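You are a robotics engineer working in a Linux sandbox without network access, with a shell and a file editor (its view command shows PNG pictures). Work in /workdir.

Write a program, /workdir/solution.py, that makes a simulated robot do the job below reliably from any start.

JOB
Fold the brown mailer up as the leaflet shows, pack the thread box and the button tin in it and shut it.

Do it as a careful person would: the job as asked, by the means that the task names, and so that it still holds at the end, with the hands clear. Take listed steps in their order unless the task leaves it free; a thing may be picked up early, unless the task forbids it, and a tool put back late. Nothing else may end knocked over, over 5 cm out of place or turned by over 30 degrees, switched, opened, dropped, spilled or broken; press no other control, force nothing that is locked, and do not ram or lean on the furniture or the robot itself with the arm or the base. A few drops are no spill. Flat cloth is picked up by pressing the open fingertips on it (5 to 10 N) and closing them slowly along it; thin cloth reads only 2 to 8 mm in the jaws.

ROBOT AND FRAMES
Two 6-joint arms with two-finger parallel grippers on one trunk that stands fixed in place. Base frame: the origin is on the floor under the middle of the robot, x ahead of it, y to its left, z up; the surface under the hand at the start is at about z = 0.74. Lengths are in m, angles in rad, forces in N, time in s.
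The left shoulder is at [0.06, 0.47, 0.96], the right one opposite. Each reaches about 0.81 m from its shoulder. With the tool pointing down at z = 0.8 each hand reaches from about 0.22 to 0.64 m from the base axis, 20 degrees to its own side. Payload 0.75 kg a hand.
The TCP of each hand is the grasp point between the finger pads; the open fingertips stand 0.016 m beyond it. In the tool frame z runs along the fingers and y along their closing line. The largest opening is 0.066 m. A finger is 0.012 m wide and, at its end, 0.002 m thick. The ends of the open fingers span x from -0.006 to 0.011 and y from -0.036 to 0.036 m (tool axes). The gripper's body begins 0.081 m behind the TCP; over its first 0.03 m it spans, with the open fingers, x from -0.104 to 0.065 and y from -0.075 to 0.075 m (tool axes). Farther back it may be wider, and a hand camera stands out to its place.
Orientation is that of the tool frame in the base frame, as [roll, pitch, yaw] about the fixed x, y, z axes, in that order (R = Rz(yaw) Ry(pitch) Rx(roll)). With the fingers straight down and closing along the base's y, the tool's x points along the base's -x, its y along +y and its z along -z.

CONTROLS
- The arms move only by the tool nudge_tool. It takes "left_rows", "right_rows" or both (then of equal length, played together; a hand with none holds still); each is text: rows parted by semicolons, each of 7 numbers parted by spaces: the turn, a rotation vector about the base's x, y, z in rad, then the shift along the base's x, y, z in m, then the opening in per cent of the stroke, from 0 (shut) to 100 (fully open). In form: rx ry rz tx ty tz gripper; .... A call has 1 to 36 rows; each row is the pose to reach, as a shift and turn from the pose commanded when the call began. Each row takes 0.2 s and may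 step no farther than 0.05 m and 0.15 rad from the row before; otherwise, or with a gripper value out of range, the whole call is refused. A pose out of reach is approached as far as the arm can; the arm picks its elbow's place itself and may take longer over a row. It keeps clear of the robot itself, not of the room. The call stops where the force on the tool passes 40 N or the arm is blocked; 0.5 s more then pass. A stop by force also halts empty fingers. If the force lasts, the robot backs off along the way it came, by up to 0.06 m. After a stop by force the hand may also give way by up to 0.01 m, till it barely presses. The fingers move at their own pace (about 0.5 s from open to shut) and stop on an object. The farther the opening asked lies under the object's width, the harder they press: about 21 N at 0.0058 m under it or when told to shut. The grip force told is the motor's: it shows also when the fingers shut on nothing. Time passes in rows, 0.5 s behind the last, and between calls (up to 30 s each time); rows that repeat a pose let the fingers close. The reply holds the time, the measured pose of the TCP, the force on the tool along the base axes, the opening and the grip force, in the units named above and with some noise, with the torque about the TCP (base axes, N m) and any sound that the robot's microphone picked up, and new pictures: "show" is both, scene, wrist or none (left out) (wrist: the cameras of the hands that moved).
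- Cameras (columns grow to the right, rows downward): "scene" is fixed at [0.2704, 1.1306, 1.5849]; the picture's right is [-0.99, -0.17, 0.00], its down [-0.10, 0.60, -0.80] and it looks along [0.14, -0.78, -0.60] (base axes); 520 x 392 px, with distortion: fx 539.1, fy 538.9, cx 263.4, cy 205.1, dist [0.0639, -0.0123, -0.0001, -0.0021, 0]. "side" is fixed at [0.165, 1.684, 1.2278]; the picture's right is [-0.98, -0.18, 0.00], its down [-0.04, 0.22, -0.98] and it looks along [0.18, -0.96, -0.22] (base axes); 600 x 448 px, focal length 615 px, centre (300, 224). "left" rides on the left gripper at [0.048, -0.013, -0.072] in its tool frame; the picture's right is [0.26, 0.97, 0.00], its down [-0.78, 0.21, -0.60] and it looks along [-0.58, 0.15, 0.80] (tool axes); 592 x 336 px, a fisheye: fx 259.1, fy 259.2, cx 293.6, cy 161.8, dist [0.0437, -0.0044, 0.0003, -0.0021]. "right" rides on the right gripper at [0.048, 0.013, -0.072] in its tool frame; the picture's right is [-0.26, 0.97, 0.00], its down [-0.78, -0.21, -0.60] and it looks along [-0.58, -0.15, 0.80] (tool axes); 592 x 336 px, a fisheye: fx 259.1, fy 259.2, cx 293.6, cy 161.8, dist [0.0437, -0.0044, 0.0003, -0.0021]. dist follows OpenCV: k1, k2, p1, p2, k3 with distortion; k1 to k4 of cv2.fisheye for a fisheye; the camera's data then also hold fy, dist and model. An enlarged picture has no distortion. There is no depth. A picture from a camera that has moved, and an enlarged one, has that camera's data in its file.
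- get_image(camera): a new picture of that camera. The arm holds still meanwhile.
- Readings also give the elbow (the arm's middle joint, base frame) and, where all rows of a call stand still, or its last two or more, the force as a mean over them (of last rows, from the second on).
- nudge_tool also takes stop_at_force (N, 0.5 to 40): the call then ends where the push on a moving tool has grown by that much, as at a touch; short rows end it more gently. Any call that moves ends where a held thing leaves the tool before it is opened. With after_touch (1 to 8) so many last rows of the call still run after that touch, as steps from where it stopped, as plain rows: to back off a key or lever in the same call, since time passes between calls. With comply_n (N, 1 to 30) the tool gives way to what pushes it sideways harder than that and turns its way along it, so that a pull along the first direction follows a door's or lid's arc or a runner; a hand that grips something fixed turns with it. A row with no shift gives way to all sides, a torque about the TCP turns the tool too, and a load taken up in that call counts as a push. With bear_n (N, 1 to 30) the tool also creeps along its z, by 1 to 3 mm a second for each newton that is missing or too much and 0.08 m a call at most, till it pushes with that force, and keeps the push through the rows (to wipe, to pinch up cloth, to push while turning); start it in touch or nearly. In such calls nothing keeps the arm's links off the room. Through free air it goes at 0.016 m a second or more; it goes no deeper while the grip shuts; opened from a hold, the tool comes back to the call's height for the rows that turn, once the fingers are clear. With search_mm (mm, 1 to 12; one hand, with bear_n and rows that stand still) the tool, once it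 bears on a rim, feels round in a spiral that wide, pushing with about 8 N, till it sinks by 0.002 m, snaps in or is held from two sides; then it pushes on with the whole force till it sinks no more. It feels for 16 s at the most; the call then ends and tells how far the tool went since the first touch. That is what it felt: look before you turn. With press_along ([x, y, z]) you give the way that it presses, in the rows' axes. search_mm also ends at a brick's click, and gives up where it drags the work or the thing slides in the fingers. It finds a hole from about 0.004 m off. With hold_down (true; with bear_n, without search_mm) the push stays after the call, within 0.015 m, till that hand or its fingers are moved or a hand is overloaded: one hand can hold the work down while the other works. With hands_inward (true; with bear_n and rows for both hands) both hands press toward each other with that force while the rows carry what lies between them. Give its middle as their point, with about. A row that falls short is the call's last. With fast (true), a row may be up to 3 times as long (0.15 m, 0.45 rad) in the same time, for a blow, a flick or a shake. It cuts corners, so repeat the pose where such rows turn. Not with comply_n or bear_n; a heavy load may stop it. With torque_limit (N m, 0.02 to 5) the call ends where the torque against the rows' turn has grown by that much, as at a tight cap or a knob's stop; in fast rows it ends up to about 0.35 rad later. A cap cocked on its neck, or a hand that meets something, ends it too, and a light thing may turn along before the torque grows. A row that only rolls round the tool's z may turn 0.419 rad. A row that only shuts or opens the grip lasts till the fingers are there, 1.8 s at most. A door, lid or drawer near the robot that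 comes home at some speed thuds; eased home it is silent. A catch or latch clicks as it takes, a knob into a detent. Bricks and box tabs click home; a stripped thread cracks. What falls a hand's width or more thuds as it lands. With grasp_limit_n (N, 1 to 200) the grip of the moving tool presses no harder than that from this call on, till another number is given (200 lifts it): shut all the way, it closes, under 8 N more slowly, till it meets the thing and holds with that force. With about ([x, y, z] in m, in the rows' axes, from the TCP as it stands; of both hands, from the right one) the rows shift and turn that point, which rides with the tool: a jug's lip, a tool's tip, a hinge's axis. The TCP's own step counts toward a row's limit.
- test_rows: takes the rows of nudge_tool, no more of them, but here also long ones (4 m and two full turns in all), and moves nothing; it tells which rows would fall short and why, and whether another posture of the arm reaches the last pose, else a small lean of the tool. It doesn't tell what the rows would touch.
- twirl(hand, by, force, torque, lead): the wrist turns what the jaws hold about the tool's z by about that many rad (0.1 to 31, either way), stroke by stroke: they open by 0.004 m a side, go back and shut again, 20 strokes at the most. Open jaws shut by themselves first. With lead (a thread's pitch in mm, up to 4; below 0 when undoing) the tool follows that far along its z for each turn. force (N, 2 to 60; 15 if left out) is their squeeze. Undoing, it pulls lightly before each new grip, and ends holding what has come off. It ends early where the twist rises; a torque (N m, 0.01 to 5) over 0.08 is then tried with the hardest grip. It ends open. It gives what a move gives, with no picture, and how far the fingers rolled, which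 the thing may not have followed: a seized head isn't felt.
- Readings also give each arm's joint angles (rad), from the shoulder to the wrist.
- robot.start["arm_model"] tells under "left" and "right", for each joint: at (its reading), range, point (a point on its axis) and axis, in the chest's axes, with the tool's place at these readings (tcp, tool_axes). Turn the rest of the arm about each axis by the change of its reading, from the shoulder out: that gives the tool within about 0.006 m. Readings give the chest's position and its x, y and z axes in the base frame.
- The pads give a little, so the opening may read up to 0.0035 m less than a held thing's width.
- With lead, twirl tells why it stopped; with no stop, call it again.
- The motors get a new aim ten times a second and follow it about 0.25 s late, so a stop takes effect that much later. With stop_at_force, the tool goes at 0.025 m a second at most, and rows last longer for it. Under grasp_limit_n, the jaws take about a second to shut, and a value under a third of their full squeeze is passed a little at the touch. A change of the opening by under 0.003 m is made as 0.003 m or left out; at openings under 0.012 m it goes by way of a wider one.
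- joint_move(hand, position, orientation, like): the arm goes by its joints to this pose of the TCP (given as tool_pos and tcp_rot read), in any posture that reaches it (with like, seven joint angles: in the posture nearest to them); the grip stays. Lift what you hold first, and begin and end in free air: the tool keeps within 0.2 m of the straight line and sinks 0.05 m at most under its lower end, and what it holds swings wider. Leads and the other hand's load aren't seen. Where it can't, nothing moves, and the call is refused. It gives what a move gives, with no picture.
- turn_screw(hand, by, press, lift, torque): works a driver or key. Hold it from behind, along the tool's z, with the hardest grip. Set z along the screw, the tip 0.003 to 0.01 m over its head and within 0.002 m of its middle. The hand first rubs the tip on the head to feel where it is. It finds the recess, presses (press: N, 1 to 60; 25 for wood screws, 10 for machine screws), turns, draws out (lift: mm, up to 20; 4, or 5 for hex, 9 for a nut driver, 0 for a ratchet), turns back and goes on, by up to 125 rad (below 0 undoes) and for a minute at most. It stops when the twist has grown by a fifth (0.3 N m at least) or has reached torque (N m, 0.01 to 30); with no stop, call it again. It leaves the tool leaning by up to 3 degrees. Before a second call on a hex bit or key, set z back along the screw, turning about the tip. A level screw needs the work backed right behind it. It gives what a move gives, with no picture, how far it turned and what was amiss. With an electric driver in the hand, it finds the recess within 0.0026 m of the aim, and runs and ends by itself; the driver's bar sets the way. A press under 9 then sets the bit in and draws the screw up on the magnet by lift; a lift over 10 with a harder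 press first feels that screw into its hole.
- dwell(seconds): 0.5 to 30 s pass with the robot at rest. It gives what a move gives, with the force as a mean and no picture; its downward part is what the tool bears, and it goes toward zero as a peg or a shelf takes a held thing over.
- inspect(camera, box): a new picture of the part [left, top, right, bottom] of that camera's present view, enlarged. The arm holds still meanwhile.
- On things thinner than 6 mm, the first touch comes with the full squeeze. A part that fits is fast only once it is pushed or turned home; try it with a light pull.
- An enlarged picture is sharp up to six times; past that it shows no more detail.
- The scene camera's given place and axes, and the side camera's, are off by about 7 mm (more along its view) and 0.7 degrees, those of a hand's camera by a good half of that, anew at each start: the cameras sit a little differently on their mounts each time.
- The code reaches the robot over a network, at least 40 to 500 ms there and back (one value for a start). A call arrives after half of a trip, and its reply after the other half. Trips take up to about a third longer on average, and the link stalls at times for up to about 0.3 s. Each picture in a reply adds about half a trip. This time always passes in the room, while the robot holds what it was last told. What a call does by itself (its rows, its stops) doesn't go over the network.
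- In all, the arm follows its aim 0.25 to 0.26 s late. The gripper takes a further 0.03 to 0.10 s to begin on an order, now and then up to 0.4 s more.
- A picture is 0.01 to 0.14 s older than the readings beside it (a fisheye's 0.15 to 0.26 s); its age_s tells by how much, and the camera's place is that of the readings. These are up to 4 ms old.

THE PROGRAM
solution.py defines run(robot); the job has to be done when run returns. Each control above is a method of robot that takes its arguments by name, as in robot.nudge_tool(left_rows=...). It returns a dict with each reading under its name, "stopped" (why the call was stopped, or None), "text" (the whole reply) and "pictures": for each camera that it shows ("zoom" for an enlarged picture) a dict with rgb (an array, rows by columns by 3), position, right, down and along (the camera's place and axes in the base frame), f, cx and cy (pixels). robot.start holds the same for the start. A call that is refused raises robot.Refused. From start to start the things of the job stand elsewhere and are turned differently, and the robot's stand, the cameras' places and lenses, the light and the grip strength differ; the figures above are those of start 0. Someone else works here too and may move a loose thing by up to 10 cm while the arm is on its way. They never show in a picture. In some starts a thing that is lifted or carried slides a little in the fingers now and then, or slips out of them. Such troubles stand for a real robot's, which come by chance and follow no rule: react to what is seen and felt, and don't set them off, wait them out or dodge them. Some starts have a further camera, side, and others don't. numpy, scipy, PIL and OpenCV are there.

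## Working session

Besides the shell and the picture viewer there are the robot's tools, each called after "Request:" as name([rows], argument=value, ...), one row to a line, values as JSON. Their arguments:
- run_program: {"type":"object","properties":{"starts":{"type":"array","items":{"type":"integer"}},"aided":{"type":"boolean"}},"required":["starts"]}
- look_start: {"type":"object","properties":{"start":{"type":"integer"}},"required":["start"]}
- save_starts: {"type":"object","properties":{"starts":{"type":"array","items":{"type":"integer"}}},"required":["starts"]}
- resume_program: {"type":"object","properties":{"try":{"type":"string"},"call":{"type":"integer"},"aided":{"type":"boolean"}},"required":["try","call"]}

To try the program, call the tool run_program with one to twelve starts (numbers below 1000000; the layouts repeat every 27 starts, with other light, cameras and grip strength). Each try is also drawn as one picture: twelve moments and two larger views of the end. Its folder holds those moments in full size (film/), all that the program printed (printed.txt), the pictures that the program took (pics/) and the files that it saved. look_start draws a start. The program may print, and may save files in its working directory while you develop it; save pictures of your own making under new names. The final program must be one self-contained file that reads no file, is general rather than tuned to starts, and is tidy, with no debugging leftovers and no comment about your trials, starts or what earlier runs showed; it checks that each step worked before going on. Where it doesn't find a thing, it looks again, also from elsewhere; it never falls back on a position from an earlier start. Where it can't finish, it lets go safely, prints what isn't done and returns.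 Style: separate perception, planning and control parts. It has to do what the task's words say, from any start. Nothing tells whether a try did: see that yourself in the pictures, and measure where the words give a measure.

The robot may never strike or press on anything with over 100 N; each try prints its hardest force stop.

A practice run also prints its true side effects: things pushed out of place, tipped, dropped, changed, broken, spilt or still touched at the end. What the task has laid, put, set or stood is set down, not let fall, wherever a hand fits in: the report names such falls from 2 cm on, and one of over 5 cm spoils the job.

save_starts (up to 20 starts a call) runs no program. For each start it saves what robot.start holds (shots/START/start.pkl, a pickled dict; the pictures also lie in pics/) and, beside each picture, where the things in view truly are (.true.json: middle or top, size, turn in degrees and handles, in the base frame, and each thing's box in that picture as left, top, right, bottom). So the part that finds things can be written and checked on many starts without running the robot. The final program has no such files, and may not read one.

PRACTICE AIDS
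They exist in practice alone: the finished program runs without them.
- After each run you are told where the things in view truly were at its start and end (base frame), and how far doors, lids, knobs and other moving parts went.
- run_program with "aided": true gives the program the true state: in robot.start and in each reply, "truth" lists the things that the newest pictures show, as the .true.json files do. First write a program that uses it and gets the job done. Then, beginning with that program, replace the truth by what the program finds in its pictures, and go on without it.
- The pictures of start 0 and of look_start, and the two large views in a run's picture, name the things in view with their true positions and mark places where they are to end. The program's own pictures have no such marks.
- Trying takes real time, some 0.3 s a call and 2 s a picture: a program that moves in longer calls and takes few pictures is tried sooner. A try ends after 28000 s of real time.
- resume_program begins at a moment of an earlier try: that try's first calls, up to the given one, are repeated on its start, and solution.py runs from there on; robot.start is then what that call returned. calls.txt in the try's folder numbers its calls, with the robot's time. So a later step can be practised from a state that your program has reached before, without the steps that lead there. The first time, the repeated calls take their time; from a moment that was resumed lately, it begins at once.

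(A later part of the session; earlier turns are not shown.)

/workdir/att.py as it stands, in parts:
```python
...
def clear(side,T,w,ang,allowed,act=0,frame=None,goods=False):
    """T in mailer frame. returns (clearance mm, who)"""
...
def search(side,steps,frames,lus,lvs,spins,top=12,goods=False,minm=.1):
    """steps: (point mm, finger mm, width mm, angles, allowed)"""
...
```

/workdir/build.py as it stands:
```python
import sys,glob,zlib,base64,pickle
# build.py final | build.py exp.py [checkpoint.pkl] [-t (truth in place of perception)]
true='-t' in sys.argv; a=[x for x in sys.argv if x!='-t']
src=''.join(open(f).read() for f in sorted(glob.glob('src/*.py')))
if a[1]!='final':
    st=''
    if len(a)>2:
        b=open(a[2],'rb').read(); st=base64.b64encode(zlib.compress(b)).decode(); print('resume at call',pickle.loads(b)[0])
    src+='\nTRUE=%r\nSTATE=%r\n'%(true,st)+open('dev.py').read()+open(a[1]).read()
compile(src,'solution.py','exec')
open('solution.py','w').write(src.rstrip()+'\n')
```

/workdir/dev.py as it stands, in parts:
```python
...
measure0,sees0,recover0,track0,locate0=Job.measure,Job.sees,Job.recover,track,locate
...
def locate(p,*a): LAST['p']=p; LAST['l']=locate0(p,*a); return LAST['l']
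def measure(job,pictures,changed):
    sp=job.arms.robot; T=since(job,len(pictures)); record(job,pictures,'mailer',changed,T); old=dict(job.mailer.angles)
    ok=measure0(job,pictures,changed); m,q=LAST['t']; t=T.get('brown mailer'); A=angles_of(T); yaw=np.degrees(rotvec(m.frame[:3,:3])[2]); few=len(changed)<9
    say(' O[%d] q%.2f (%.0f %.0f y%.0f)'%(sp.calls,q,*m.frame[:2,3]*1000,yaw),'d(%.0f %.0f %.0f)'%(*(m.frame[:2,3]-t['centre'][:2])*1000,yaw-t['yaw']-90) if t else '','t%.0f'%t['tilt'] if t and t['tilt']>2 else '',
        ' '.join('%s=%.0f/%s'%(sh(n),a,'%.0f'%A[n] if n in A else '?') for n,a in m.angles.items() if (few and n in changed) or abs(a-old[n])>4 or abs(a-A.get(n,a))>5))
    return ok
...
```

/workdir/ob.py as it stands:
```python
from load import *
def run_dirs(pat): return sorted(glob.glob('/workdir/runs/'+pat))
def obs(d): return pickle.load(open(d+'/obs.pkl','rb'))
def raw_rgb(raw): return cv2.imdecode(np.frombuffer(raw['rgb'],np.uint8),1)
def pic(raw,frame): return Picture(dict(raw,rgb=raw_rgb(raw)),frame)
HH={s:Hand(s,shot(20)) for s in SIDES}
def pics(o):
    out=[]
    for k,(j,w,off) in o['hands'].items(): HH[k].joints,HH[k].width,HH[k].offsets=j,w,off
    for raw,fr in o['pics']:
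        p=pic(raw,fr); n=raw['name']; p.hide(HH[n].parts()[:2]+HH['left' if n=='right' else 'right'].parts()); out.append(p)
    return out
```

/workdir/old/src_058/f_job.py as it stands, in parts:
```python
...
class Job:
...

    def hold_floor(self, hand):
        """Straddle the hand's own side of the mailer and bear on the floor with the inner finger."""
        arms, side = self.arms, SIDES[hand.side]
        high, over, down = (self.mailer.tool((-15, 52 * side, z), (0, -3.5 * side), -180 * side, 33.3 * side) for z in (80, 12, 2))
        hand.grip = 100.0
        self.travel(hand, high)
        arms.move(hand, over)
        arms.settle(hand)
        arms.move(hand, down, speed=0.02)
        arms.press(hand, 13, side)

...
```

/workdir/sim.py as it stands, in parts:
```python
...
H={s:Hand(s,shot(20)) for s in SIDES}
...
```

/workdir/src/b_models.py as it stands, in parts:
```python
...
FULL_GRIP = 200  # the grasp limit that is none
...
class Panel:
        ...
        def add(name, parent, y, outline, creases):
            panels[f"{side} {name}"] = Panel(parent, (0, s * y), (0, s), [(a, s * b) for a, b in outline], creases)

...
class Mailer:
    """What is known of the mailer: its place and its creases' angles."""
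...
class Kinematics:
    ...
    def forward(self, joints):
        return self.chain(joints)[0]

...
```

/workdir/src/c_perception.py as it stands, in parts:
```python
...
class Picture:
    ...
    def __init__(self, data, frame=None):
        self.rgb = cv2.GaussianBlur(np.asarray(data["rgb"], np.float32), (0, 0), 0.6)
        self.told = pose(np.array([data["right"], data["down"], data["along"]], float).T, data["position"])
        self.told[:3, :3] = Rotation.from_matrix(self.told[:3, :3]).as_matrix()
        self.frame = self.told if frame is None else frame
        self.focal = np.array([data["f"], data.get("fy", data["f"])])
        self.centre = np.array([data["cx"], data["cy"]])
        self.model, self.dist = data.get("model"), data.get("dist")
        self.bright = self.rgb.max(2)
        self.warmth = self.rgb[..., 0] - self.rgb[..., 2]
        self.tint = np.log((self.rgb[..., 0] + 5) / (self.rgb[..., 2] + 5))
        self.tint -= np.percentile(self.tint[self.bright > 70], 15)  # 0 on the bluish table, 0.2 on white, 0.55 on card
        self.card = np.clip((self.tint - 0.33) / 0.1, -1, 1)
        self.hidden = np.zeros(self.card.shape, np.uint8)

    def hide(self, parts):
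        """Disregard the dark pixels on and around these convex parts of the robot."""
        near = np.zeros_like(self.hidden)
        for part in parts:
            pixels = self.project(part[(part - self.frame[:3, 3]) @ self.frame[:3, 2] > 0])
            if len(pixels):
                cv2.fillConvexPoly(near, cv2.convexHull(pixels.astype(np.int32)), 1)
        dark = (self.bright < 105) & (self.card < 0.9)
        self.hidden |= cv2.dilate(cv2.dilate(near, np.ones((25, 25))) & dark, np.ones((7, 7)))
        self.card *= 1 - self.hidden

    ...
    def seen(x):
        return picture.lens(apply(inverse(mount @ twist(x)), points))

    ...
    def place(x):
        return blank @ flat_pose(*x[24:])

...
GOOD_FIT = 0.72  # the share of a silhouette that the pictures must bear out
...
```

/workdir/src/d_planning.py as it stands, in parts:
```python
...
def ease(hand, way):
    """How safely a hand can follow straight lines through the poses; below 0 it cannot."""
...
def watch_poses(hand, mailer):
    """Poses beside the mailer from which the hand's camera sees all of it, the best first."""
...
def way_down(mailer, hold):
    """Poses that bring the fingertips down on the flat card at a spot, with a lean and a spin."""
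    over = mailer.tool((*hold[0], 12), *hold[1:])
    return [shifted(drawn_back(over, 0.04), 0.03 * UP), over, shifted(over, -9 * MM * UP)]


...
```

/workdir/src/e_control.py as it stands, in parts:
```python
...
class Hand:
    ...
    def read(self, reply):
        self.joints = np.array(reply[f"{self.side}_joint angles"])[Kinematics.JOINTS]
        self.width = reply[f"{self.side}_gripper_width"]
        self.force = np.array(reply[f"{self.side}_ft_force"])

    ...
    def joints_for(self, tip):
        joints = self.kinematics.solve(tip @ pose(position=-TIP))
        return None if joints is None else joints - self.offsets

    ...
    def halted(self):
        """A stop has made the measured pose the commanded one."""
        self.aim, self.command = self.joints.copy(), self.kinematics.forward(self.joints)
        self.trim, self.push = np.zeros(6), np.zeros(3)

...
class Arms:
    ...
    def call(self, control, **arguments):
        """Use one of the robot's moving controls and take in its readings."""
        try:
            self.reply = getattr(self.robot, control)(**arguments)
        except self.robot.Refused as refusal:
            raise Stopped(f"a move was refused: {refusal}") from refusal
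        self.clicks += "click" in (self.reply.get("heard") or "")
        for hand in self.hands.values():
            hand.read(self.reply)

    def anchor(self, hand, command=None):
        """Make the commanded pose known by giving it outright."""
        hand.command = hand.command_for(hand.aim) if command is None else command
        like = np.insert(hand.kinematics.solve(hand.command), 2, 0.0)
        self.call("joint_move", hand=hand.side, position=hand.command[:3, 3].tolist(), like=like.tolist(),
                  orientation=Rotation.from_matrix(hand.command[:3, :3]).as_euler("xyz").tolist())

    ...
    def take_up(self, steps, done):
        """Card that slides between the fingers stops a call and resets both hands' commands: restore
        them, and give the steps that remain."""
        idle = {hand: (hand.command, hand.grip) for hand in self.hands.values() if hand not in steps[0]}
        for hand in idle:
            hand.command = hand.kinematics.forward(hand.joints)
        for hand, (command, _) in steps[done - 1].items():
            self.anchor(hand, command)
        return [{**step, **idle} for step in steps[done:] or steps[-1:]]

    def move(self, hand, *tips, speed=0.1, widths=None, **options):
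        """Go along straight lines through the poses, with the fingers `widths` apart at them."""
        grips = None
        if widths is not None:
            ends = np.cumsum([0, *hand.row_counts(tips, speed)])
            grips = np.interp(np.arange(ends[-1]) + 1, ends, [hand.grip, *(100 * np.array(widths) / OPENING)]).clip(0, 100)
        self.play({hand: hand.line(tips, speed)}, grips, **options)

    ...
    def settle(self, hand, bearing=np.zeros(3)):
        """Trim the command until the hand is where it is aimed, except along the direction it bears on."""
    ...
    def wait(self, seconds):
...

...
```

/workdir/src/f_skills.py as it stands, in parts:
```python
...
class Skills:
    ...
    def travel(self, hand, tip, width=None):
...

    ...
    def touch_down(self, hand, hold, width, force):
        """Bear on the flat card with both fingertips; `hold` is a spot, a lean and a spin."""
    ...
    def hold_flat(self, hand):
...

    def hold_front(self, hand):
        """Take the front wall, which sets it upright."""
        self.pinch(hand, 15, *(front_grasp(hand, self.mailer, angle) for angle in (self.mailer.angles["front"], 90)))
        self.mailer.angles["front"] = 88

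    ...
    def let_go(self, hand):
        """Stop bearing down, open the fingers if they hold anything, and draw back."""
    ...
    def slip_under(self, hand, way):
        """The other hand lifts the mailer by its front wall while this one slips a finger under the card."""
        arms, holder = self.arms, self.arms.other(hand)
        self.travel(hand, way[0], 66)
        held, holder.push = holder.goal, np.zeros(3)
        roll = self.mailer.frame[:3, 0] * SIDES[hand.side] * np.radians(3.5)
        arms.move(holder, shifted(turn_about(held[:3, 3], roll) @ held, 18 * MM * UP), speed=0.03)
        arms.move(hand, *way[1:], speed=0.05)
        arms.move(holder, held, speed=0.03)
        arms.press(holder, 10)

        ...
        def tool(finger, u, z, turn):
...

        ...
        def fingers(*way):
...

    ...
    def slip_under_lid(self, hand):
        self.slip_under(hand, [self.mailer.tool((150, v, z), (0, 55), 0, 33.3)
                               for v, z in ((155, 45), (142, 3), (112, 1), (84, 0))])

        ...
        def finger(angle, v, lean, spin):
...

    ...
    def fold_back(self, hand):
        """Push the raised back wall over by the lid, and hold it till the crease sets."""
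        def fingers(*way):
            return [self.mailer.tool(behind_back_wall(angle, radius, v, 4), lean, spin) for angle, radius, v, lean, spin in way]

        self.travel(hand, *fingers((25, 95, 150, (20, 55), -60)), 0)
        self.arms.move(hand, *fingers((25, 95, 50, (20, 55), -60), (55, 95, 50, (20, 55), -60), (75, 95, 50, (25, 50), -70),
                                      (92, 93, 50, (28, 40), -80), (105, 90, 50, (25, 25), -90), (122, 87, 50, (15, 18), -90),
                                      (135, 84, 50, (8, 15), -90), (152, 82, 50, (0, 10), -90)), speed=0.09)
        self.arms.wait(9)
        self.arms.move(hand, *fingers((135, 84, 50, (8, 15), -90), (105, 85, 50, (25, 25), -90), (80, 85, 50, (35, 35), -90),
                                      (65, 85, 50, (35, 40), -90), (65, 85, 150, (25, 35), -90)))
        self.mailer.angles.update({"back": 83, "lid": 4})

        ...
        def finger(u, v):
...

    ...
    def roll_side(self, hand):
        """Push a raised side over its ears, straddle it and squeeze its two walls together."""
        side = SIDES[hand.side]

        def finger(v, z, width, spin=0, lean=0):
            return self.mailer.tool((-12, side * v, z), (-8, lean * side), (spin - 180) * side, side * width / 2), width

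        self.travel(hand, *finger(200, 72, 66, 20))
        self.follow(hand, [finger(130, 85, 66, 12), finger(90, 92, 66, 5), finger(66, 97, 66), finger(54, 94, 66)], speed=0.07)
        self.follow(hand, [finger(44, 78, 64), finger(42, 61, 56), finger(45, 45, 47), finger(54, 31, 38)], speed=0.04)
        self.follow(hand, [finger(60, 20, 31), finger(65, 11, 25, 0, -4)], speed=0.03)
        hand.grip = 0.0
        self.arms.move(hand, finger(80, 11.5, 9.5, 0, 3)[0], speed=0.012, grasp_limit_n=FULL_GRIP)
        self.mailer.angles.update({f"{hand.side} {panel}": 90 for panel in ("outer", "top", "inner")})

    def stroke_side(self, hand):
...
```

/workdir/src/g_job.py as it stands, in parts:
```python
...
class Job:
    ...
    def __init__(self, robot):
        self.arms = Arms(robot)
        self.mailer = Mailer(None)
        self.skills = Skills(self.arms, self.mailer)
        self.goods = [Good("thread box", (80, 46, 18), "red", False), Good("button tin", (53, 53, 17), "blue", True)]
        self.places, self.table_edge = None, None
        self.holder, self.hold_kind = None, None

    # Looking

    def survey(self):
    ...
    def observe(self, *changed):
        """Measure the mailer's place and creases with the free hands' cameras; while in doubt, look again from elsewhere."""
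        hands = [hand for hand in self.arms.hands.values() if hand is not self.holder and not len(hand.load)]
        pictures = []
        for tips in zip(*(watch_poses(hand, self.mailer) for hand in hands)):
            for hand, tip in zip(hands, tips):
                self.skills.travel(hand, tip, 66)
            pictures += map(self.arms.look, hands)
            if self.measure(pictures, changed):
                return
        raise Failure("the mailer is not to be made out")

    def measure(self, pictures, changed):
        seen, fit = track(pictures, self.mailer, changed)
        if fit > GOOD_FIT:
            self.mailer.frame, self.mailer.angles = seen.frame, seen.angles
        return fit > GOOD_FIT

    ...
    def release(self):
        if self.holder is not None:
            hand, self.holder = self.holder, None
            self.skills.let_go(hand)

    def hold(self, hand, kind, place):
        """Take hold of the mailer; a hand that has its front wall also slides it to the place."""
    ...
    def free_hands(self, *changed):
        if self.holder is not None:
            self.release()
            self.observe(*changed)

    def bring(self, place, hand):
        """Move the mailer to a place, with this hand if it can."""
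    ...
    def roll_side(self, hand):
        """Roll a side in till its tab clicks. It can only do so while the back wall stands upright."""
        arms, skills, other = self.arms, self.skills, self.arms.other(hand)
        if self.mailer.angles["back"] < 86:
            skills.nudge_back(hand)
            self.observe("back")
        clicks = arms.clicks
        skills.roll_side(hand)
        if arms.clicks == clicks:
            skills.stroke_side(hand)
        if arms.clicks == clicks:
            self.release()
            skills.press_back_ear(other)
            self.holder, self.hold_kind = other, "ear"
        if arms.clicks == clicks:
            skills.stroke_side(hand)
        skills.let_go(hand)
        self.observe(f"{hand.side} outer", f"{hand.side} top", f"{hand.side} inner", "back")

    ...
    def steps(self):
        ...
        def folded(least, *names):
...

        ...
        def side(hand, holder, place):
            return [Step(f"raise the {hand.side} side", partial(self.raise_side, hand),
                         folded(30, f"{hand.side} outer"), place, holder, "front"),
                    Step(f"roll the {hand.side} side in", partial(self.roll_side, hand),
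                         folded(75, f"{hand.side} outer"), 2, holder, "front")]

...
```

```bash
cd /workdir && python3 - <<'E'
p='src/c_perception.py'; s=open(p).read()
s=s.replace("""        self.tint = np.log((self.rgb[..., 0] + 5) / (self.rgb[..., 2] + 5))
""","""        overexposed = np.clip((self.rgb[..., :2].min(2) - 232) / 18, 0, 1)  # where card looks pale yellow
        self.tint = np.log((self.rgb[..., 0] + 5) / (self.rgb[..., 2] + 5)) * (1 + 1.5 * overexposed)
""")
open(p,'w').write(s)
E
python3 trk.py '060_start1' 18 30 | cut -c1-110
```

```text
uns/060_start1
18 lr 0.6s q0.88 [] d(1.9 2.2 0.3) LFE=82/86
19 r 0.2s q0.75 [] d(-0.3 4.8 1.0) LFE=82/86
20 r 0.4s q0.77 ['RBE', 'back'] d(1.7 2.0 0.8) LFE=82/86 LBE=90/87
21 rr 0.8s q0.78 ['RBE', 'back'] d(1.9 1.2 0.9) LFE=82/86 LBE=91/87 RBE=94/88
22 r 0.4s q0.84 ['RFE', 'front'] d(2.7 1.5 0.8) LFE=82/86 LBE=90/87 RFE=71/86 RBE=85/88
23 r 0.3s q0.84 ['RO'] d(0.9 2.9 0.3) LFE=82/86 LBE=90/87 RFE=71/86 RBE=85/88
24 r 0.2s q0.73 [] d(1.8 -1.9 0.0) LFE=82/86 LBE=90/87 RFE=71/86 RBE=85/88
25 rr 0.5s q0.72 [] d(1.6 -0.2 0.1) LFE=82/86 LBE=91/87 RFE=71/86 RBE=85/88
26 rrr 0.8s q0.77 [] d(1.4 -0.6 0.2) LFE=82/86 LBE=91/87 RFE=72/86 RBE=85/88
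27 r 0.3s q0.95 ['back'] d(0.7 3.8 0.1) LFE=82/86 LBE=90/87 RFE=71/86 RBE=85/88
28 lr 2.4s q0.96 ['front', 'back', 'lid', 'tuck', 'LO', 'LT', 'LI', 'LFE', 'LBE', 'LW', 'RO', 'RT', 'RI', 'RFE
29 r 0.2s q0.89 [] d(1.9 1.6 1.0) LFE=81/86 RFE=67/86 RBE=80/88
30 r 0.3s q0.98 ['back'] d(1.2 2.9 0.7) LFE=81/86 RFE=67/86 RBE=80/88
```

```bash
cd /workdir && python3 trk.py '060_start1' 24 24 -d | cut -c1-110; cp v/a.png v/b.png; python3 trk.py '060_start1' 31 31 -d | cut -c1-160; python3 -c "
import cv2,numpy as np
cv2.imwrite('v/a.png',np.hstack([cv2.imread('v/b.png'),cv2.imread('v/a.png')]))"
```

```text
uns/060_start1
24 r 0.3s q0.73 [] d(1.8 -1.9 0.0) LFE=82/86 LBE=90/87 RFE=71/86 RBE=85/88
uns/060_start1
31 r 0.5s q0.86 ['RO', 'RT', 'RI', 'back'] d(2.2 5.1 -0.1) LFE=81/86 RI=89/58
```

View /workdir/v/a.png

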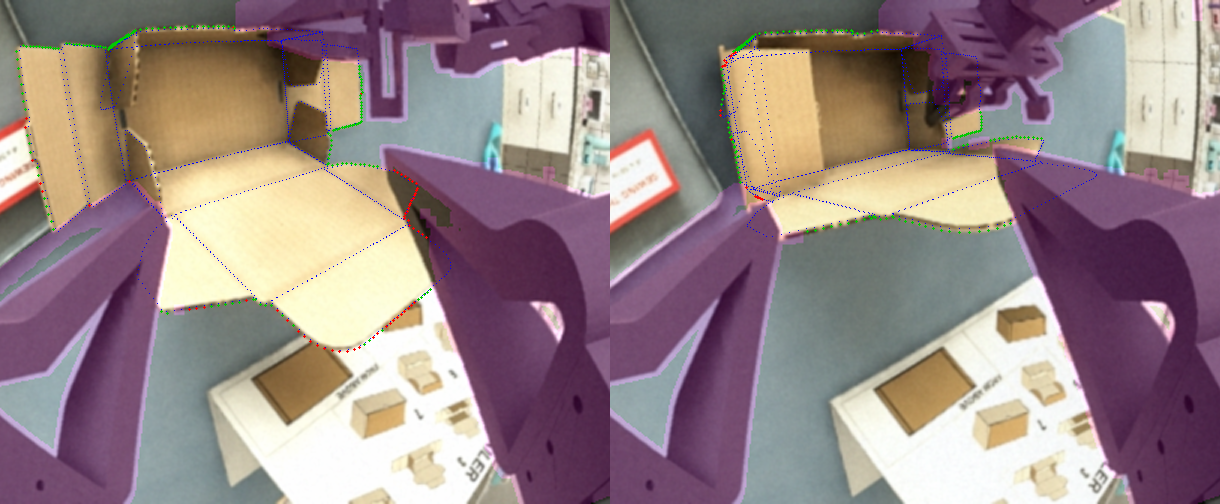

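```bash
cd /workdir && cat > t.py <<'E'
from att import *
frames=[place(.355,.215),place(.375,.225,5),place(.35,.2,-6)]
for spot in ((20,-70,2),(10,-70,2),(20,-50,2),(0,-70,2),(10,-40,2)):
    print(spot)
    steps=[(spot,0,0,dict(front=82,back=b),()) for b in (0,60,85)]
    search('right',steps,frames,(-25,-15,-8,0),(-35,-42,-48),(60,75,90,110,135,160,180),top=4,minm=.08)
E
time python3 t.py
```

```text
(20, -70, 2)
  cl 7 lean (-25,-35) spin 160 margin 0.09 swing 0 ('RFE', 0)
  cl 5 lean (-25,-35) spin 180 margin 0.09 swing 0 ('RO', 0)
  cl -0 lean (-25,-35) spin 60 margin 0.09 swing 0 ('RFE', 0)
  cl -1 lean (-25,-35) spin 75 margin 0.09 swing 0 ('RFE', 0)
(10, -70, 2)
  cl 5 lean (-25,-35) spin 180 margin 0.12 swing 0 ('RO', 0)
  cl 2 lean (-25,-35) spin 160 margin 0.12 swing 0 ('RFE', 0)
  cl -0 lean (-25,-35) spin 135 margin 0.11 swing 0 ('RFE', 0)
  cl -1 lean (-25,-35) spin 90 margin 0.11 swing 0 ('RFE', 0)
(20, -50, 2)
(0, -70, 2)
  cl 7 lean (-15,-35) spin 180 margin 0.10 swing 0 ('RO', 0)
  cl 6 lean (-15,-35) spin 160 margin 0.10 swing 0 ('RFE', 0)
  cl 6 lean (-15,-35) spin 90 margin 0.09 swing 0 ('RW', 2)
  cl 6 lean (-8,-42) spin 180 margin 0.09 swing 0 ('RO', 0)
(10, -40, 2)
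real	0m1.422s
user	0m1.567s
sys	0m0.052s
```

```bash
cd /workdir && cat > t.py <<'E'
from att import *
frames=[place(.355,.215),place(.375,.222,4),place(.35,.2,-6)]
h=H['right']; res=[]
for u,v,lu,lv,sp in itertools.product((0,10,20),(-78,-70,-60),(-24,-18,-12,-6),(-33,-37,-41,-45),(90,160,180,200)):
    hold=((u,v),(lu,lv),sp)
    e=min(ease(h,way_down(Mailer(f),hold)) for f in frames)
    if e<.07: continue
    T=Mailer(np.eye(4)).tool((u,v,2),(lu,lv),sp)
    cl=min([clear('right',T,0,dict(front=80,back=b),(),0,frames[0],True) for b in (0,60,82)]+[clear('right',T,0,dict(front=80),(),0,frames[0],True) for T in way_down(Mailer(np.eye(4)),hold)[:2]])
    res.append((min(cl[0],12)+min(e,.2)*40+u/5,hold,round(e,2),cl))
for r in sorted(res,reverse=True)[:12]: print(r[1:3],'%.0f %s'%r[3])
print(h.joints_for(Mailer(frames[1]).tool((10,-70,2),(-18,-37),180)),h.kinematics.crook)
E
time python3 t.py
```

```text
(((20, -70), (-24, -33), 160), np.float64(0.09)) 7 RO
(((20, -70), (-24, -37), 160), np.float64(0.12)) 6 RO
(((20, -60), (-24, -37), 180), np.float64(0.08)) 7 RO
(((10, -60), (-18, -37), 180), np.float64(0.08)) 9 RO
(((20, -70), (-18, -37), 160), np.float64(0.09)) 7 RO
(((20, -60), (-18, -41), 160), np.float64(0.08)) 7 RI
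(((0, -60), (-12, -37), 180), np.float64(0.07)) 11 RO
(((10, -60), (-24, -33), 180), np.float64(0.08)) 9 RFE
(((10, -60), (-24, -37), 180), np.float64(0.1)) 7 RO
(((20, -60), (-24, -37), 200), np.float64(0.08)) 6 RO
(((10, -70), (-18, -37), 160), np.float64(0.12)) 7 RO
(((20, -70), (-18, -37), 180), np.float64(0.1)) 5 RO
[ 1.1  1.1  0.9  0.2  0.4 -2.3] 0.19599567984385452
real	0m9.768s
user	0m9.855s
sys	0m0.062s
```

```bash
cd /workdir && python3 - <<'E'
def sub(p,*pairs):
    s=open(p).read()
    for a,b in zip(pairs[::2],pairs[1::2]):
        assert s.count(a)==1,(p,a,s.count(a))
        s=s.replace(a,b)
    open(p,'w').write(s)
open('ed.py','w').write('''def sub(p,*pairs):
    p='/workdir/'+p; s=open(p).read()
    for a,b in zip(pairs[::2],pairs[1::2]):
        assert s.count(a)==1,(p,a,s.count(a))
        s=s.replace(a,b)
    open(p,'w').write(s)
''')
sub('src/e_control.py',
"""                for hand in self.hands.values():
                    hand.halted()
""","""                for hand in self.hands.values():
                    hand.halted()
                    self.anchor(hand)
""",
"""            hand.command = hand.kinematics.forward(hand.joints)
        for hand, (command""","""            self.anchor(hand, hand.kinematics.forward(hand.joints))
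        for hand, (command""")
sub('src/c_perception.py',
"""        dark = (self.bright < 105) & (self.card < 0.9)
        self.hidden |= cv2.dilate(cv2.dilate(near, np.ones((25, 25))) & dark, np.ones((7, 7)))
""","""        around = cv2.dilate(near, np.ones((25, 25))) & (self.card < 0.9)
        self.hidden |= cv2.dilate((near | around) & (self.bright < 105), np.ones((7, 7)))
""")
sub('src/f_skills.py',
"""    def hold_front(self""","""    def hold_floor(self, hand):
        self.touch_down(hand, ((18, -68), (-22, -37), 165), 0, 13)

    def hold_front(self""",
"""        self.travel(hand, way[0], 66)
        held,""","""        self.travel(hand, way[0], 66)
        arms.move(hand, way[1])
        arms.settle(hand)
        held,""",
"arms.move(hand, *way[1:], speed=0.05)","arms.move(hand, *way[2:], speed=0.05)",
"((155, 45), (142, 3), (112, 1), (84, 0))","((155, 45), (144, 6), (112, 4), (84, 3))",
"""                                      (135, 84, 50, (8, 15), -90), (152, 82, 50, (0, 10), -90)), speed=0.09)
        self.arms.wait(9)
        self.arms.move(hand, *fingers((135, 84, 50, (8, 15), -90), (105, 85""","""                                      (135, 76, 45, (8, 15), -90)), speed=0.09)
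        self.arms.move(hand, *fingers((141, 62, 40, (5, 12), -90), (153, 51, 40, (0, 10), -90)), speed=0.04)
        self.arms.settle(hand)
        self.arms.wait(9)
        hand.trim = np.zeros(6)
        self.arms.move(hand, *fingers((138, 56, 45, (8, 15), -90), (120, 72, 50, (15, 18), -90), (105, 85""",
'{"back": 83, "lid": 4}','{"back": 88, "lid": 2}',
"[finger(44, 78, 64), finger(42, 61, 56), finger(45, 45, 47), finger(54, 31, 38)]","[finger(44, 78, 66), finger(42, 61, 66), finger(45, 46, 58), finger(54, 31, 42)]",
"finger(60, 20, 31)","finger(60, 20, 32)",
"""speed=0.012, grasp_limit_n=FULL_GRIP)
        self.mailer.angles.update({f"{hand.side} {panel}": 90 for panel in ("outer", "top", "inner")})
""","""speed=0.012, grasp_limit_n=FULL_GRIP)
""")
sub('src/g_job.py',
"""        self.release()
        self.skills.hold_flat(self.arms.right)
        self.holder, self.hold_kind = self.arms.right, "flat"
""","""        self.release()
        self.skills.hold_floor(self.arms.right)
        self.holder, self.hold_kind = self.arms.right, "floor"
""",
"""        for tips in zip(*(watch_poses(hand, self.mailer) for hand in hands)):
""","""        for enough, *tips in zip((GOOD_FIT, GOOD_FIT - 0.07, GOOD_FIT - 0.17), *(watch_poses(hand, self.mailer) for hand in hands)):
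""",
"if self.measure(pictures, changed):","if self.measure(pictures, changed, enough):",
"def measure(self, pictures, changed):","def measure(self, pictures, changed, enough):",
"""        if fit > GOOD_FIT:
            self.mailer.frame, self.mailer.angles = seen.frame, seen.angles
        return fit > GOOD_FIT""","""        if fit > enough:
            self.mailer.frame, self.mailer.angles = seen.frame, seen.angles
        return fit > enough""",
"""        clicks = arms.clicks
        skills.roll_side(hand)
""","""        clicks, panels = arms.clicks, [f"{hand.side} {panel}" for panel in ("outer", "top", "inner")]
        self.mailer.angles.update(dict.fromkeys(panels, 50))  # where the side springs back to without a click
        skills.roll_side(hand)
""",
"""        skills.let_go(hand)
        self.observe(f"{hand.side} outer", f"{hand.side} top", f"{hand.side} inner", "back")
""","""        if arms.clicks > clicks:
            self.locked.add(hand)
            self.mailer.angles.update(dict.fromkeys(panels, 90))
        skills.let_go(hand)
        self.observe("back")
""",
"""                         folded(75, f"{hand.side} outer"), 2, holder, "front")]""","""                         lambda: hand in self.locked, 2, holder, "front")]""",
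"""        self.holder, self.hold_kind = None, None

    # Looking""","""        self.holder, self.hold_kind = None, None
        self.locked = set()  # the hands whose side has clicked home

    # Looking""",
"self.locked.add(hand)","self.locked.add(hand.side)","hand in self.locked","hand.side in self.locked",
"# the hands whose side has clicked home","# the sides that have clicked home")
sub('dev.py',"def measure(job,pictures,changed):","def measure(job,pictures,changed,enough):","measure0(job,pictures,changed)","measure0(job,pictures,changed,enough)")
E
grep -n "slip_under(hand" -A1 src/f_skills.py; python3 dry.py 20 -c
```

```text
173:        self.slip_under(hand, [self.mailer.tool((150, v, z), (0, 55), 0, 33.3)
174-                               for v, z in ((155, 45), (144, 6), (112, 4), (84, 3))])
--
248:        self.slip_under(hand, fingers((150, 16), (138, 6), (126, 5), (113, 4)))
249-        self.arms.move(hand, *fingers((105, 15), (98, 30), (95, 50), (92, 75), (88, 96)), speed=0.08)
  3 fold_back 1290  left margin 0.29 gap 90 rail/LW:-1
  3 fold_back 1297  left margin 0.40 gap 76 rail/lid:3 rail/tuck:-1 rail/LW:3
  4 fold_ear 1327 T left margin 0.66 gap 234 f+/LW:1 f-/LW:3
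  4 fold_ear 1330  left margin 0.65 gap 182 cam/LW:3
  6 fold_ear 1330  right margin 0.13 gap 101 d405/RW:3
  9 roll_side 1359  right margin 0.32 gap 14 
  18 shut_lid 1494  left margin 0.66 gap 281 rail/tuck:-1
  18 shut_lid 1495  left margin 0.74 gap 281 rail/tuck:-1
  18 shut_lid 1498  left margin 0.76 gap 262 rail/tuck:-1
20 done 646 s
```

```bash
cd /workdir && printf 'STRICT=True\ndef experiment(job): go(job)\n' > exp.py && python3 build.py exp.py
```

```text
(no output)
```

Request:
run_program(starts=[1,8], aided=true)

```text
start 1: the program ran to its end; ended at 384 s after 206 calls; force stops 1, the hardest at 49 N; side effects: parcel back is still touched; parcel right side is still touched; picture: runs/061_start1/film.png
truly, at the start (base frame, m): brown mailer middle [0.313, 0.189, 0.741], turned -86.0 degrees; thread box middle [0.367, -0.094, 0.753], turned -76.0 degrees; brown mailer inside top [0.317, 0.19, 0.743], turned -86.0 degrees; button tin middle [0.286, -0.119, 0.752], turned -62.0 degrees; brown mailer back wall middle [0.394, 0.196, 0.741], turned to -0.0 degrees (shut 90.0, open 0.0); brown mailer left back ear middle [0.384, 0.303, 0.741], turned to 0.0 degrees (shut 90.0, open 0.0); brown mailer lid middle [0.473, 0.202, 0.741], turned to -0.0 degrees (shut 90.0, open 0.0); brown mailer left lid wing middle [0.466, 0.3, 0.741], turned to 0.0 degrees (shut 90.0, open 0.0); brown mailer left outer wall middle [0.304, 0.307, 0.741], turned to -0.0 degrees (shut 90.0, open 0.0); brown mailer left wall top middle [0.301, 0.34, 0.741], turned to -0.0 degrees (shut 90.0, open 0.0); brown mailer right back ear middle [0.401, 0.088, 0.741], turned to 0.0 degrees (shut 90.0, open 0.0); brown mailer tuck flap middle [0.549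, 0.207, 0.741], turned to -0.0 degrees (shut 90.0, open 0.0); brown mailer right lid wing middle [0.481, 0.103, 0.741], turned to 0.0 degrees (shut 90.0, open 0.0); brown mailer left inner wall middle [0.299, 0.372, 0.741], turned to -0.0 degrees (shut 90.0, open 0.0); brown mailer front wall middle [0.233, 0.183, 0.741], turned to 0.0 degrees (shut 90.0, open 0.0); brown mailer left front ear middle [0.225, 0.29, 0.741], turned to -0.0 degrees (shut 90.0, open 0.0)
truly, at the end (base frame, m): brown mailer middle [0.341, 0.202, 0.741], turned -87.0 degrees; thread box middle [0.367, -0.094, 0.753], turned -76.0 degrees; brown mailer inside top [0.345, 0.202, 0.743], turned -87.0 degrees; button tin middle [0.286, -0.119, 0.752], turned -62.0 degrees; brown mailer right wall top middle [0.348, 0.051, 0.742], turned to 0.6 degrees (shut 90.0, open 0.0); brown mailer right outer wall middle [0.347, 0.084, 0.741], turned to -0.0 degrees (shut 90.0, open 0.0); brown mailer right inner wall middle [0.35, 0.019, 0.742], turned to 0.2 degrees (shut 90.0, open 0.0); brown mailer back wall middle [0.37, 0.203, 0.761], turned to 139.1 degrees (shut 90.0, open 0.0); brown mailer right front ear middle [0.288, 0.092, 0.769], turned to -10.4 degrees (shut 90.0, open 0.0); brown mailer right back ear middle [0.378, 0.096, 0.762], turned to -6.6 degrees (shut 90.0, open 0.0); brown mailer lid middle [0.31, 0.2, 0.812], turned to 1.1 degrees (shut 90.0, open 0.0); brown mailer right lid wing middle [0.314, 0.102, 0.812], turned to 0.9 degrees (shut 90.0, open 0.0); brown mailer left back ear middle [0.368, 0.311, 0.762], turned to -6.5 degrees (shut 90.0, open 0.0); brown mailer left lid wing middle [0.297, 0.295, 0.803], turned to 34.0 degrees (shut 90.0, open 0.0); brown mailer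 front wall middle [0.287, 0.199, 0.771], turned to 85.3 degrees (shut 90.0, open 0.0); brown mailer left outer wall middle [0.335, 0.32, 0.742], turned to 0.0 degrees (shut 90.0, open 0.0)
truly, parts that move: brown mailer back wall turns from 90 (shut) to 0 (open) degrees: -0 at the start, -0 to 139.1 on the way, 139.1 at the end; brown mailer left back ear turns from 90 (shut) to 0 (open) degrees: 0 at the start, -6.9 to 1.1 on the way, -6.5 at the end; brown mailer lid turns from 90 (shut) to 0 (open) degrees: -0 at the start, -1 to 3.4 on the way, 1.1 at the end; brown mailer left lid wing turns from 90 (shut) to 0 (open) degrees: 0 at the start, 0 to 37 on the way, 34 at the end; brown mailer left outer wall turns from 90 (shut) to 0 (open) degrees: -0 at the start, -0 to 0.7 on the way, 0 at the end; brown mailer left wall top turns from 90 (shut) to 0 (open) degrees: -0 at the start, -0 to -0 on the way, -0 at the end; brown mailer right back ear turns from 90 (shut) to 0 (open) degrees: 0 at the start, -7.5 to 1.4 on the way, -6.6 at the end; brown mailer tuck flap turns from 90 (shut) to 0 (open) degrees: -0 at the start, -0 to -0 on the way, 0 at the end
step 3 FAILURE RuntimeError strict experiment:1913 go:1905 carry_out:1785 recover:1897

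start 8: the program ran to its end; ended at 863 s after 441 calls; force stops 0; side effects: none; picture: runs/061_start8/film.png
truly, at the start (base frame, m): brown mailer middle [0.404, 0.17, 0.741], turned -85.0 degrees; thread box middle [0.561, -0.13, 0.753], turned -106.0 degrees; brown mailer inside top [0.408, 0.171, 0.743], turned -85.0 degrees; button tin middle [0.478, -0.113, 0.752], turned -92.0 degrees; brown mailer left outer wall middle [0.393, 0.288, 0.741], turned to -0.0 degrees (shut 90.0, open 0.0); brown mailer left back ear middle [0.473, 0.285, 0.741], turned to 0.0 degrees (shut 90.0, open 0.0); brown mailer left wall top middle [0.39, 0.321, 0.741], turned to -0.0 degrees (shut 90.0, open 0.0); brown mailer left front ear middle [0.315, 0.27, 0.741], turned to -0.0 degrees (shut 90.0, open 0.0); brown mailer back wall middle [0.485, 0.178, 0.741], turned to -0.0 degrees (shut 90.0, open 0.0); brown mailer front wall middle [0.323, 0.163, 0.741], turned to 0.0 degrees (shut 90.0, open 0.0); brown mailer left inner wall middle [0.387, 0.352, 0.741], turned to -0.0 degrees (shut 90.0, open 0.0); brown mailer left lid wing middle [0.555, 0.283, 0.741], turned to 0.0 degrees (shut 90.0, open 0.0); brown mailer lid middle [0.564, 0.185, 0.741], turned to -0.0 degrees (shut 90.0, open 0.0); brown mailer right outer wall middle [0.415, 0.053, 0.741], turned to -0.0 degrees (shut 90.0, open 0.0); brown mailer right back ear middle [0.493, 0.071, 0.741], turned to 0.0 degrees (shut 90.0, open 0.0); brown mailer right front ear middle [0.335, 0.056, 0.741], turned to -0.0 degrees (shut 90.0, open 0.0)
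truly, at the end (base frame, m): brown mailer middle [0.392, 0.067, 0.741], turned -88.0 degrees; thread box middle [0.396, 0.114, 0.752], turned 172.0 degrees; brown mailer inside top [0.396, 0.067, 0.743], turned -88.0 degrees; button tin middle [0.478, -0.113, 0.752], turned -92.0 degrees; brown mailer tuck flap middle [0.446, 0.069, 0.926], turned to 0.1 degrees (shut 90.0, open 0.0); brown mailer left lid wing middle [0.42, 0.147, 0.851], turned to 83.4 degrees (shut 90.0, open 0.0); brown mailer lid middle [0.445, 0.069, 0.85], turned to -0.5 degrees (shut 90.0, open 0.0); brown mailer right lid wing middle [0.449, -0.03, 0.851], turned to 1.0 degrees (shut 90.0, open 0.0); brown mailer right wall top middle [0.395, -0.019, 0.801], turned to 84.5 degrees (shut 90.0, open 0.0); brown mailer front wall middle [0.34, 0.064, 0.771], turned to 89.3 degrees (shut 90.0, open 0.0); brown mailer left wall top middle [0.388, 0.152, 0.801], turned to 80.5 degrees (shut 90.0, open 0.0); brown mailer right front ear middle [0.366, -0.02, 0.77], turned to 89.4 degrees (shut 90.0, open 0.0); brown mailer right inner wall middle [0.395, -0.015, 0.772], turned to 94.7 degrees (shut 90.0, open 0.0); brown mailer right outer wall middle [0.395, -0.022, 0.771], turned to 89.5 degrees (shut 90.0, open 0.0); brown mailer left front ear middle [0.359, 0.15, 0.77], turned to 89.4 degrees (shut 90.0, open 0.0); brown mailer left inner wall middle [0.388, 0.148, 0.773], turned to 98.7 degrees (shut 90.0, open 0.0)
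truly, parts that move: brown mailer left outer wall turns from 90 (shut) to 0 (open) degrees: -0 at the start, -0 to 90.4 on the way, 89.6 at the end; brown mailer left back ear turns from 90 (shut) to 0 (open) degrees: 0 at the start, -30.8 to 153.6 on the way, 89.4 at the end; brown mailer left wall top turns from 90 (shut) to 0 (open) degrees: -0 at the start, -2.7 to 98.2 on the way, 80.5 at the end; brown mailer left front ear turns from 90 (shut) to 0 (open) degrees: -0 at the start, -10.4 to 154.3 on the way, 89.4 at the end; brown mailer back wall turns from 90 (shut) to 0 (open) degrees: -0 at the start, -0 to 149.1 on the way, 89.4 at the end; brown mailer front wall turns from 90 (shut) to 0 (open) degrees: 0 at the start, 0 to 141.5 on the way, 89.3 at the end; brown mailer left inner wall turns from 90 (shut) to 0 (open) degrees: -0 at the start, -4.4 to 113.1 on the way, 98.7 at the end; brown mailer left lid wing turns from 90 (shut) to 0 (open) degrees: 0 at the start, 0 to 156.4 on the way, 83.4 at the end
step 14 FAILURE RuntimeError strict experiment:1913 go:1905 carry_out:1785 recover:1897
```

```bash
cd /workdir; cat runs/061_start8/say.txt | cut -c1-170; tail -7 runs/061_start1/say.txt | cut -c1-170
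```

```text
 O[35] q1.00 (398 171 y5) d(-6 1 0)  
#0 [35] t66 prise the front wall up
 O[51] q0.99 (453 215 y1) d(-6 1 -1)  
 O[59] q1.00 (451 213 y2) d(-6 2 -0)  
  [72] (left tool)
 O[78] q0.99 (453 212 y0) d(-7 2 -1)  front=17/17
#1 [78] t141 fold the front wall
 O[87] q0.98 (460 210 y-2) d(-7 2 -0)  front=84/83
#2 [87] t169 lift the back wall
 O[93] q0.98 (461 208 y-2) d(-6 1 -0)  
 O[102] q0.99 (385 218 y-1) d(-7 2 0)  
 O[109] q0.99 (385 217 y-1) d(-6 1 -1)  front=84/84
 O[120] q1.00 (393 210 y1) d(-5 2 -0)  
 O[142] q0.97 (397 195 y-7) d(-5 2 -1)  back=0/-0
 O[148] q0.99 (395 193 y-6) d(-6 2 -0)  
 O[158] q0.99 (387 213 y1) d(-6 2 -0)  
 O[177] q0.96 (398 202 y-6) d(-6 2 -0)  back=0/1
 O[183] q0.94 (397 200 y-6) d(-6 1 -0)  LW=0/30
 O[194] q0.98 (386 214 y1) d(-6 2 -0)  
 O[214] q0.88 (388 209 y-1) d(-5 2 -0)  back=45/44 LW=0/30
#3 [214] t392 fold the back wall
 O[220] q0.89 (388 209 y-1) d(-5 2 0)  LW=0/30
 O[227] q0.90 (385 207 y-1) d(-6 2 -1)  LW=0/30
 O[236] q0.82 (380 205 y1) d(-5 1 -1)  front=79/78 back=88/88 lid=0/0 LBE=-0/-14 LW=0/22 RBE=1/-14
#4 [236] t443 fold the left back ear in
 O[246] q0.90 (381 205 y1) d(-6 2 -0)  back=76/76 LBE=88/88 LW=0/22 RBE=1/-14
#5 [246] t471 fold the left front ear in
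 O[256] q0.73 (381 205 y1) d(-5 2 -0)  front=72/71 LFE=83/? LW=0/22 RBE=1/-14
#6 [256] t499 fold the right back ear in
 O[262] q0.76 (381 204 y1) d(-5 2 -0)  LW=0/22 RBE=1/-14
 O[270] q0.91 (385 214 y-1) d(-8 1 0)  LW=0/22
 O[280] q0.93 (385 218 y0) d(-7 1 0)  back=76/76 LW=0/22 RBE=88/85
#7 [280] t539 fold the right front ear in
 O[288] q0.94 (384 219 y0) d(-8 2 0)  front=88/87 LW=0/22 RFE=75/85
#8 [288] t564 raise the right side
 O[299] q0.92 (386 217 y-0) d(-6 1 -0)  LW=0/22 RO=50/? RFE=74/85
#9 [299] t584 roll the right side in
 O[305] q0.89 (388 79 y-0) d(-7 2 -0)  LW=0/22 RFE=74/85
 O[312] q0.91 (388 79 y-0) d(-7 2 1)  back=90/89 LW=0/22 RFE=73/85
  [321] heard click
 O[326] q0.88 (390 83 y1) d(-6 1 -0)  back=89/88 LW=0/22 RT=90/81 RI=90/98 RFE=78/89
#10 [326] t644 raise the left side
 O[333] q0.91 (391 80 y1) d(-6 1 -1)  LW=0/22 RT=90/81 RI=90/98 RFE=82/89
 O[344] q0.92 (387 80 y1) d(-4 2 0) t3 LW=0/22 RT=90/81 RI=90/98 RFE=82/89
 O[357] q0.85 (387 73 y-0) d(-6 -0 -0)  LO=47/? LFE=83/88 LW=0/41 RT=90/81 RI=90/98 RFE=82/89
#11 [357] t690 roll the left side in
  [361] (left tool)
  [369] heard click
 O[374] q0.89 (390 70 y-0) d(-5 1 -0)  back=89/89 LT=90/80 LI=90/99 LFE=83/89 LW=0/84 RT=90/84 RI=90/95 RFE=82/89
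#12 [374] t729 pack the thread box
 O[381] q0.89 (389 72 y-1) d(-5 1 -0)  LT=90/80 LI=90/99 LW=0/84 RT=90/84
 G[383] thread box q0.00  z753 t0 
 G[385] thread box q0.00  z753 t0 
 G[387] thread box q0.00  z753 t0 
 G[389] thread box q1.03 uv(174 -193) z753 t0 d(-3 4 -0)
 G[392] thread box q1.05 uv(171 -196) z753 t0 d(-6 2 -0)
 O[401] q0.92 (388 72 y-1) d(-6 1 -0)  LT=90/80 LI=90/99 LFE=83/89 LW=0/84 RT=91/84
 O[415] q0.90 (389 72 y-1) d(-6 1 -0)  LT=90/80 LI=90/99 LW=0/84 RT=91/84
 G[416] thread box q1.02 uv(1 -25) z752 t0 d(-7 1 -1)
#13 [416] t810 make room for the button tin
 O[424] q0.91 (387 68 y2) d(-5 1 0)  LT=90/80 LI=90/99 LW=0/83 RT=91/84 RFE=83/89
 G[425] thread box q1.06 uv(6 49) z752 t0 d(-4 3 0)
#14 [425] t836 pack the button tin
 G[427] button tin q0.36 uv(83 -179) z752 t0 d(-1 5 0)
 G[429] button tin q0.00  z752 t0 
 G[431] button tin q0.00  z752 t0 
 G[433] button tin q0.29  z752 t0 d(-5 -35 0)
 G[435] button tin q0.56 uv(78 -172) z752 t0 d(-6 13 0)
 G[437] button tin q0.00  z752 t0 
 G[439] button tin q0.00  z752 t0 
 G[441] button tin q0.00  z752 t0 
 RECOVER[441] the button tin is not to be found pack:1705 find:1590
FAILURE RuntimeError strict experiment:1913 go:1905 carry_out:1785 recover:1897
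 O[189] q0.89 (349 207 y0) d(1 3 0)  back=43/43
#3 [189] t352 fold the back wall
 O[195] q0.88 (350 205 y0) d(2 2 0)  
 O[201] q0.88 (348 203 y1) d(2 1 0)  
  [204] row 5 (left hand): the force on the tool passed its limit a
 RECOVER[206] stopped in row 5 (left hand): the force on the tool passed its limit at 49 N (the readings fold_back:1668 fold_back:1293
FAILURE RuntimeError strict experiment:1913 go:1905 carry_out:1785 recover:1897
```

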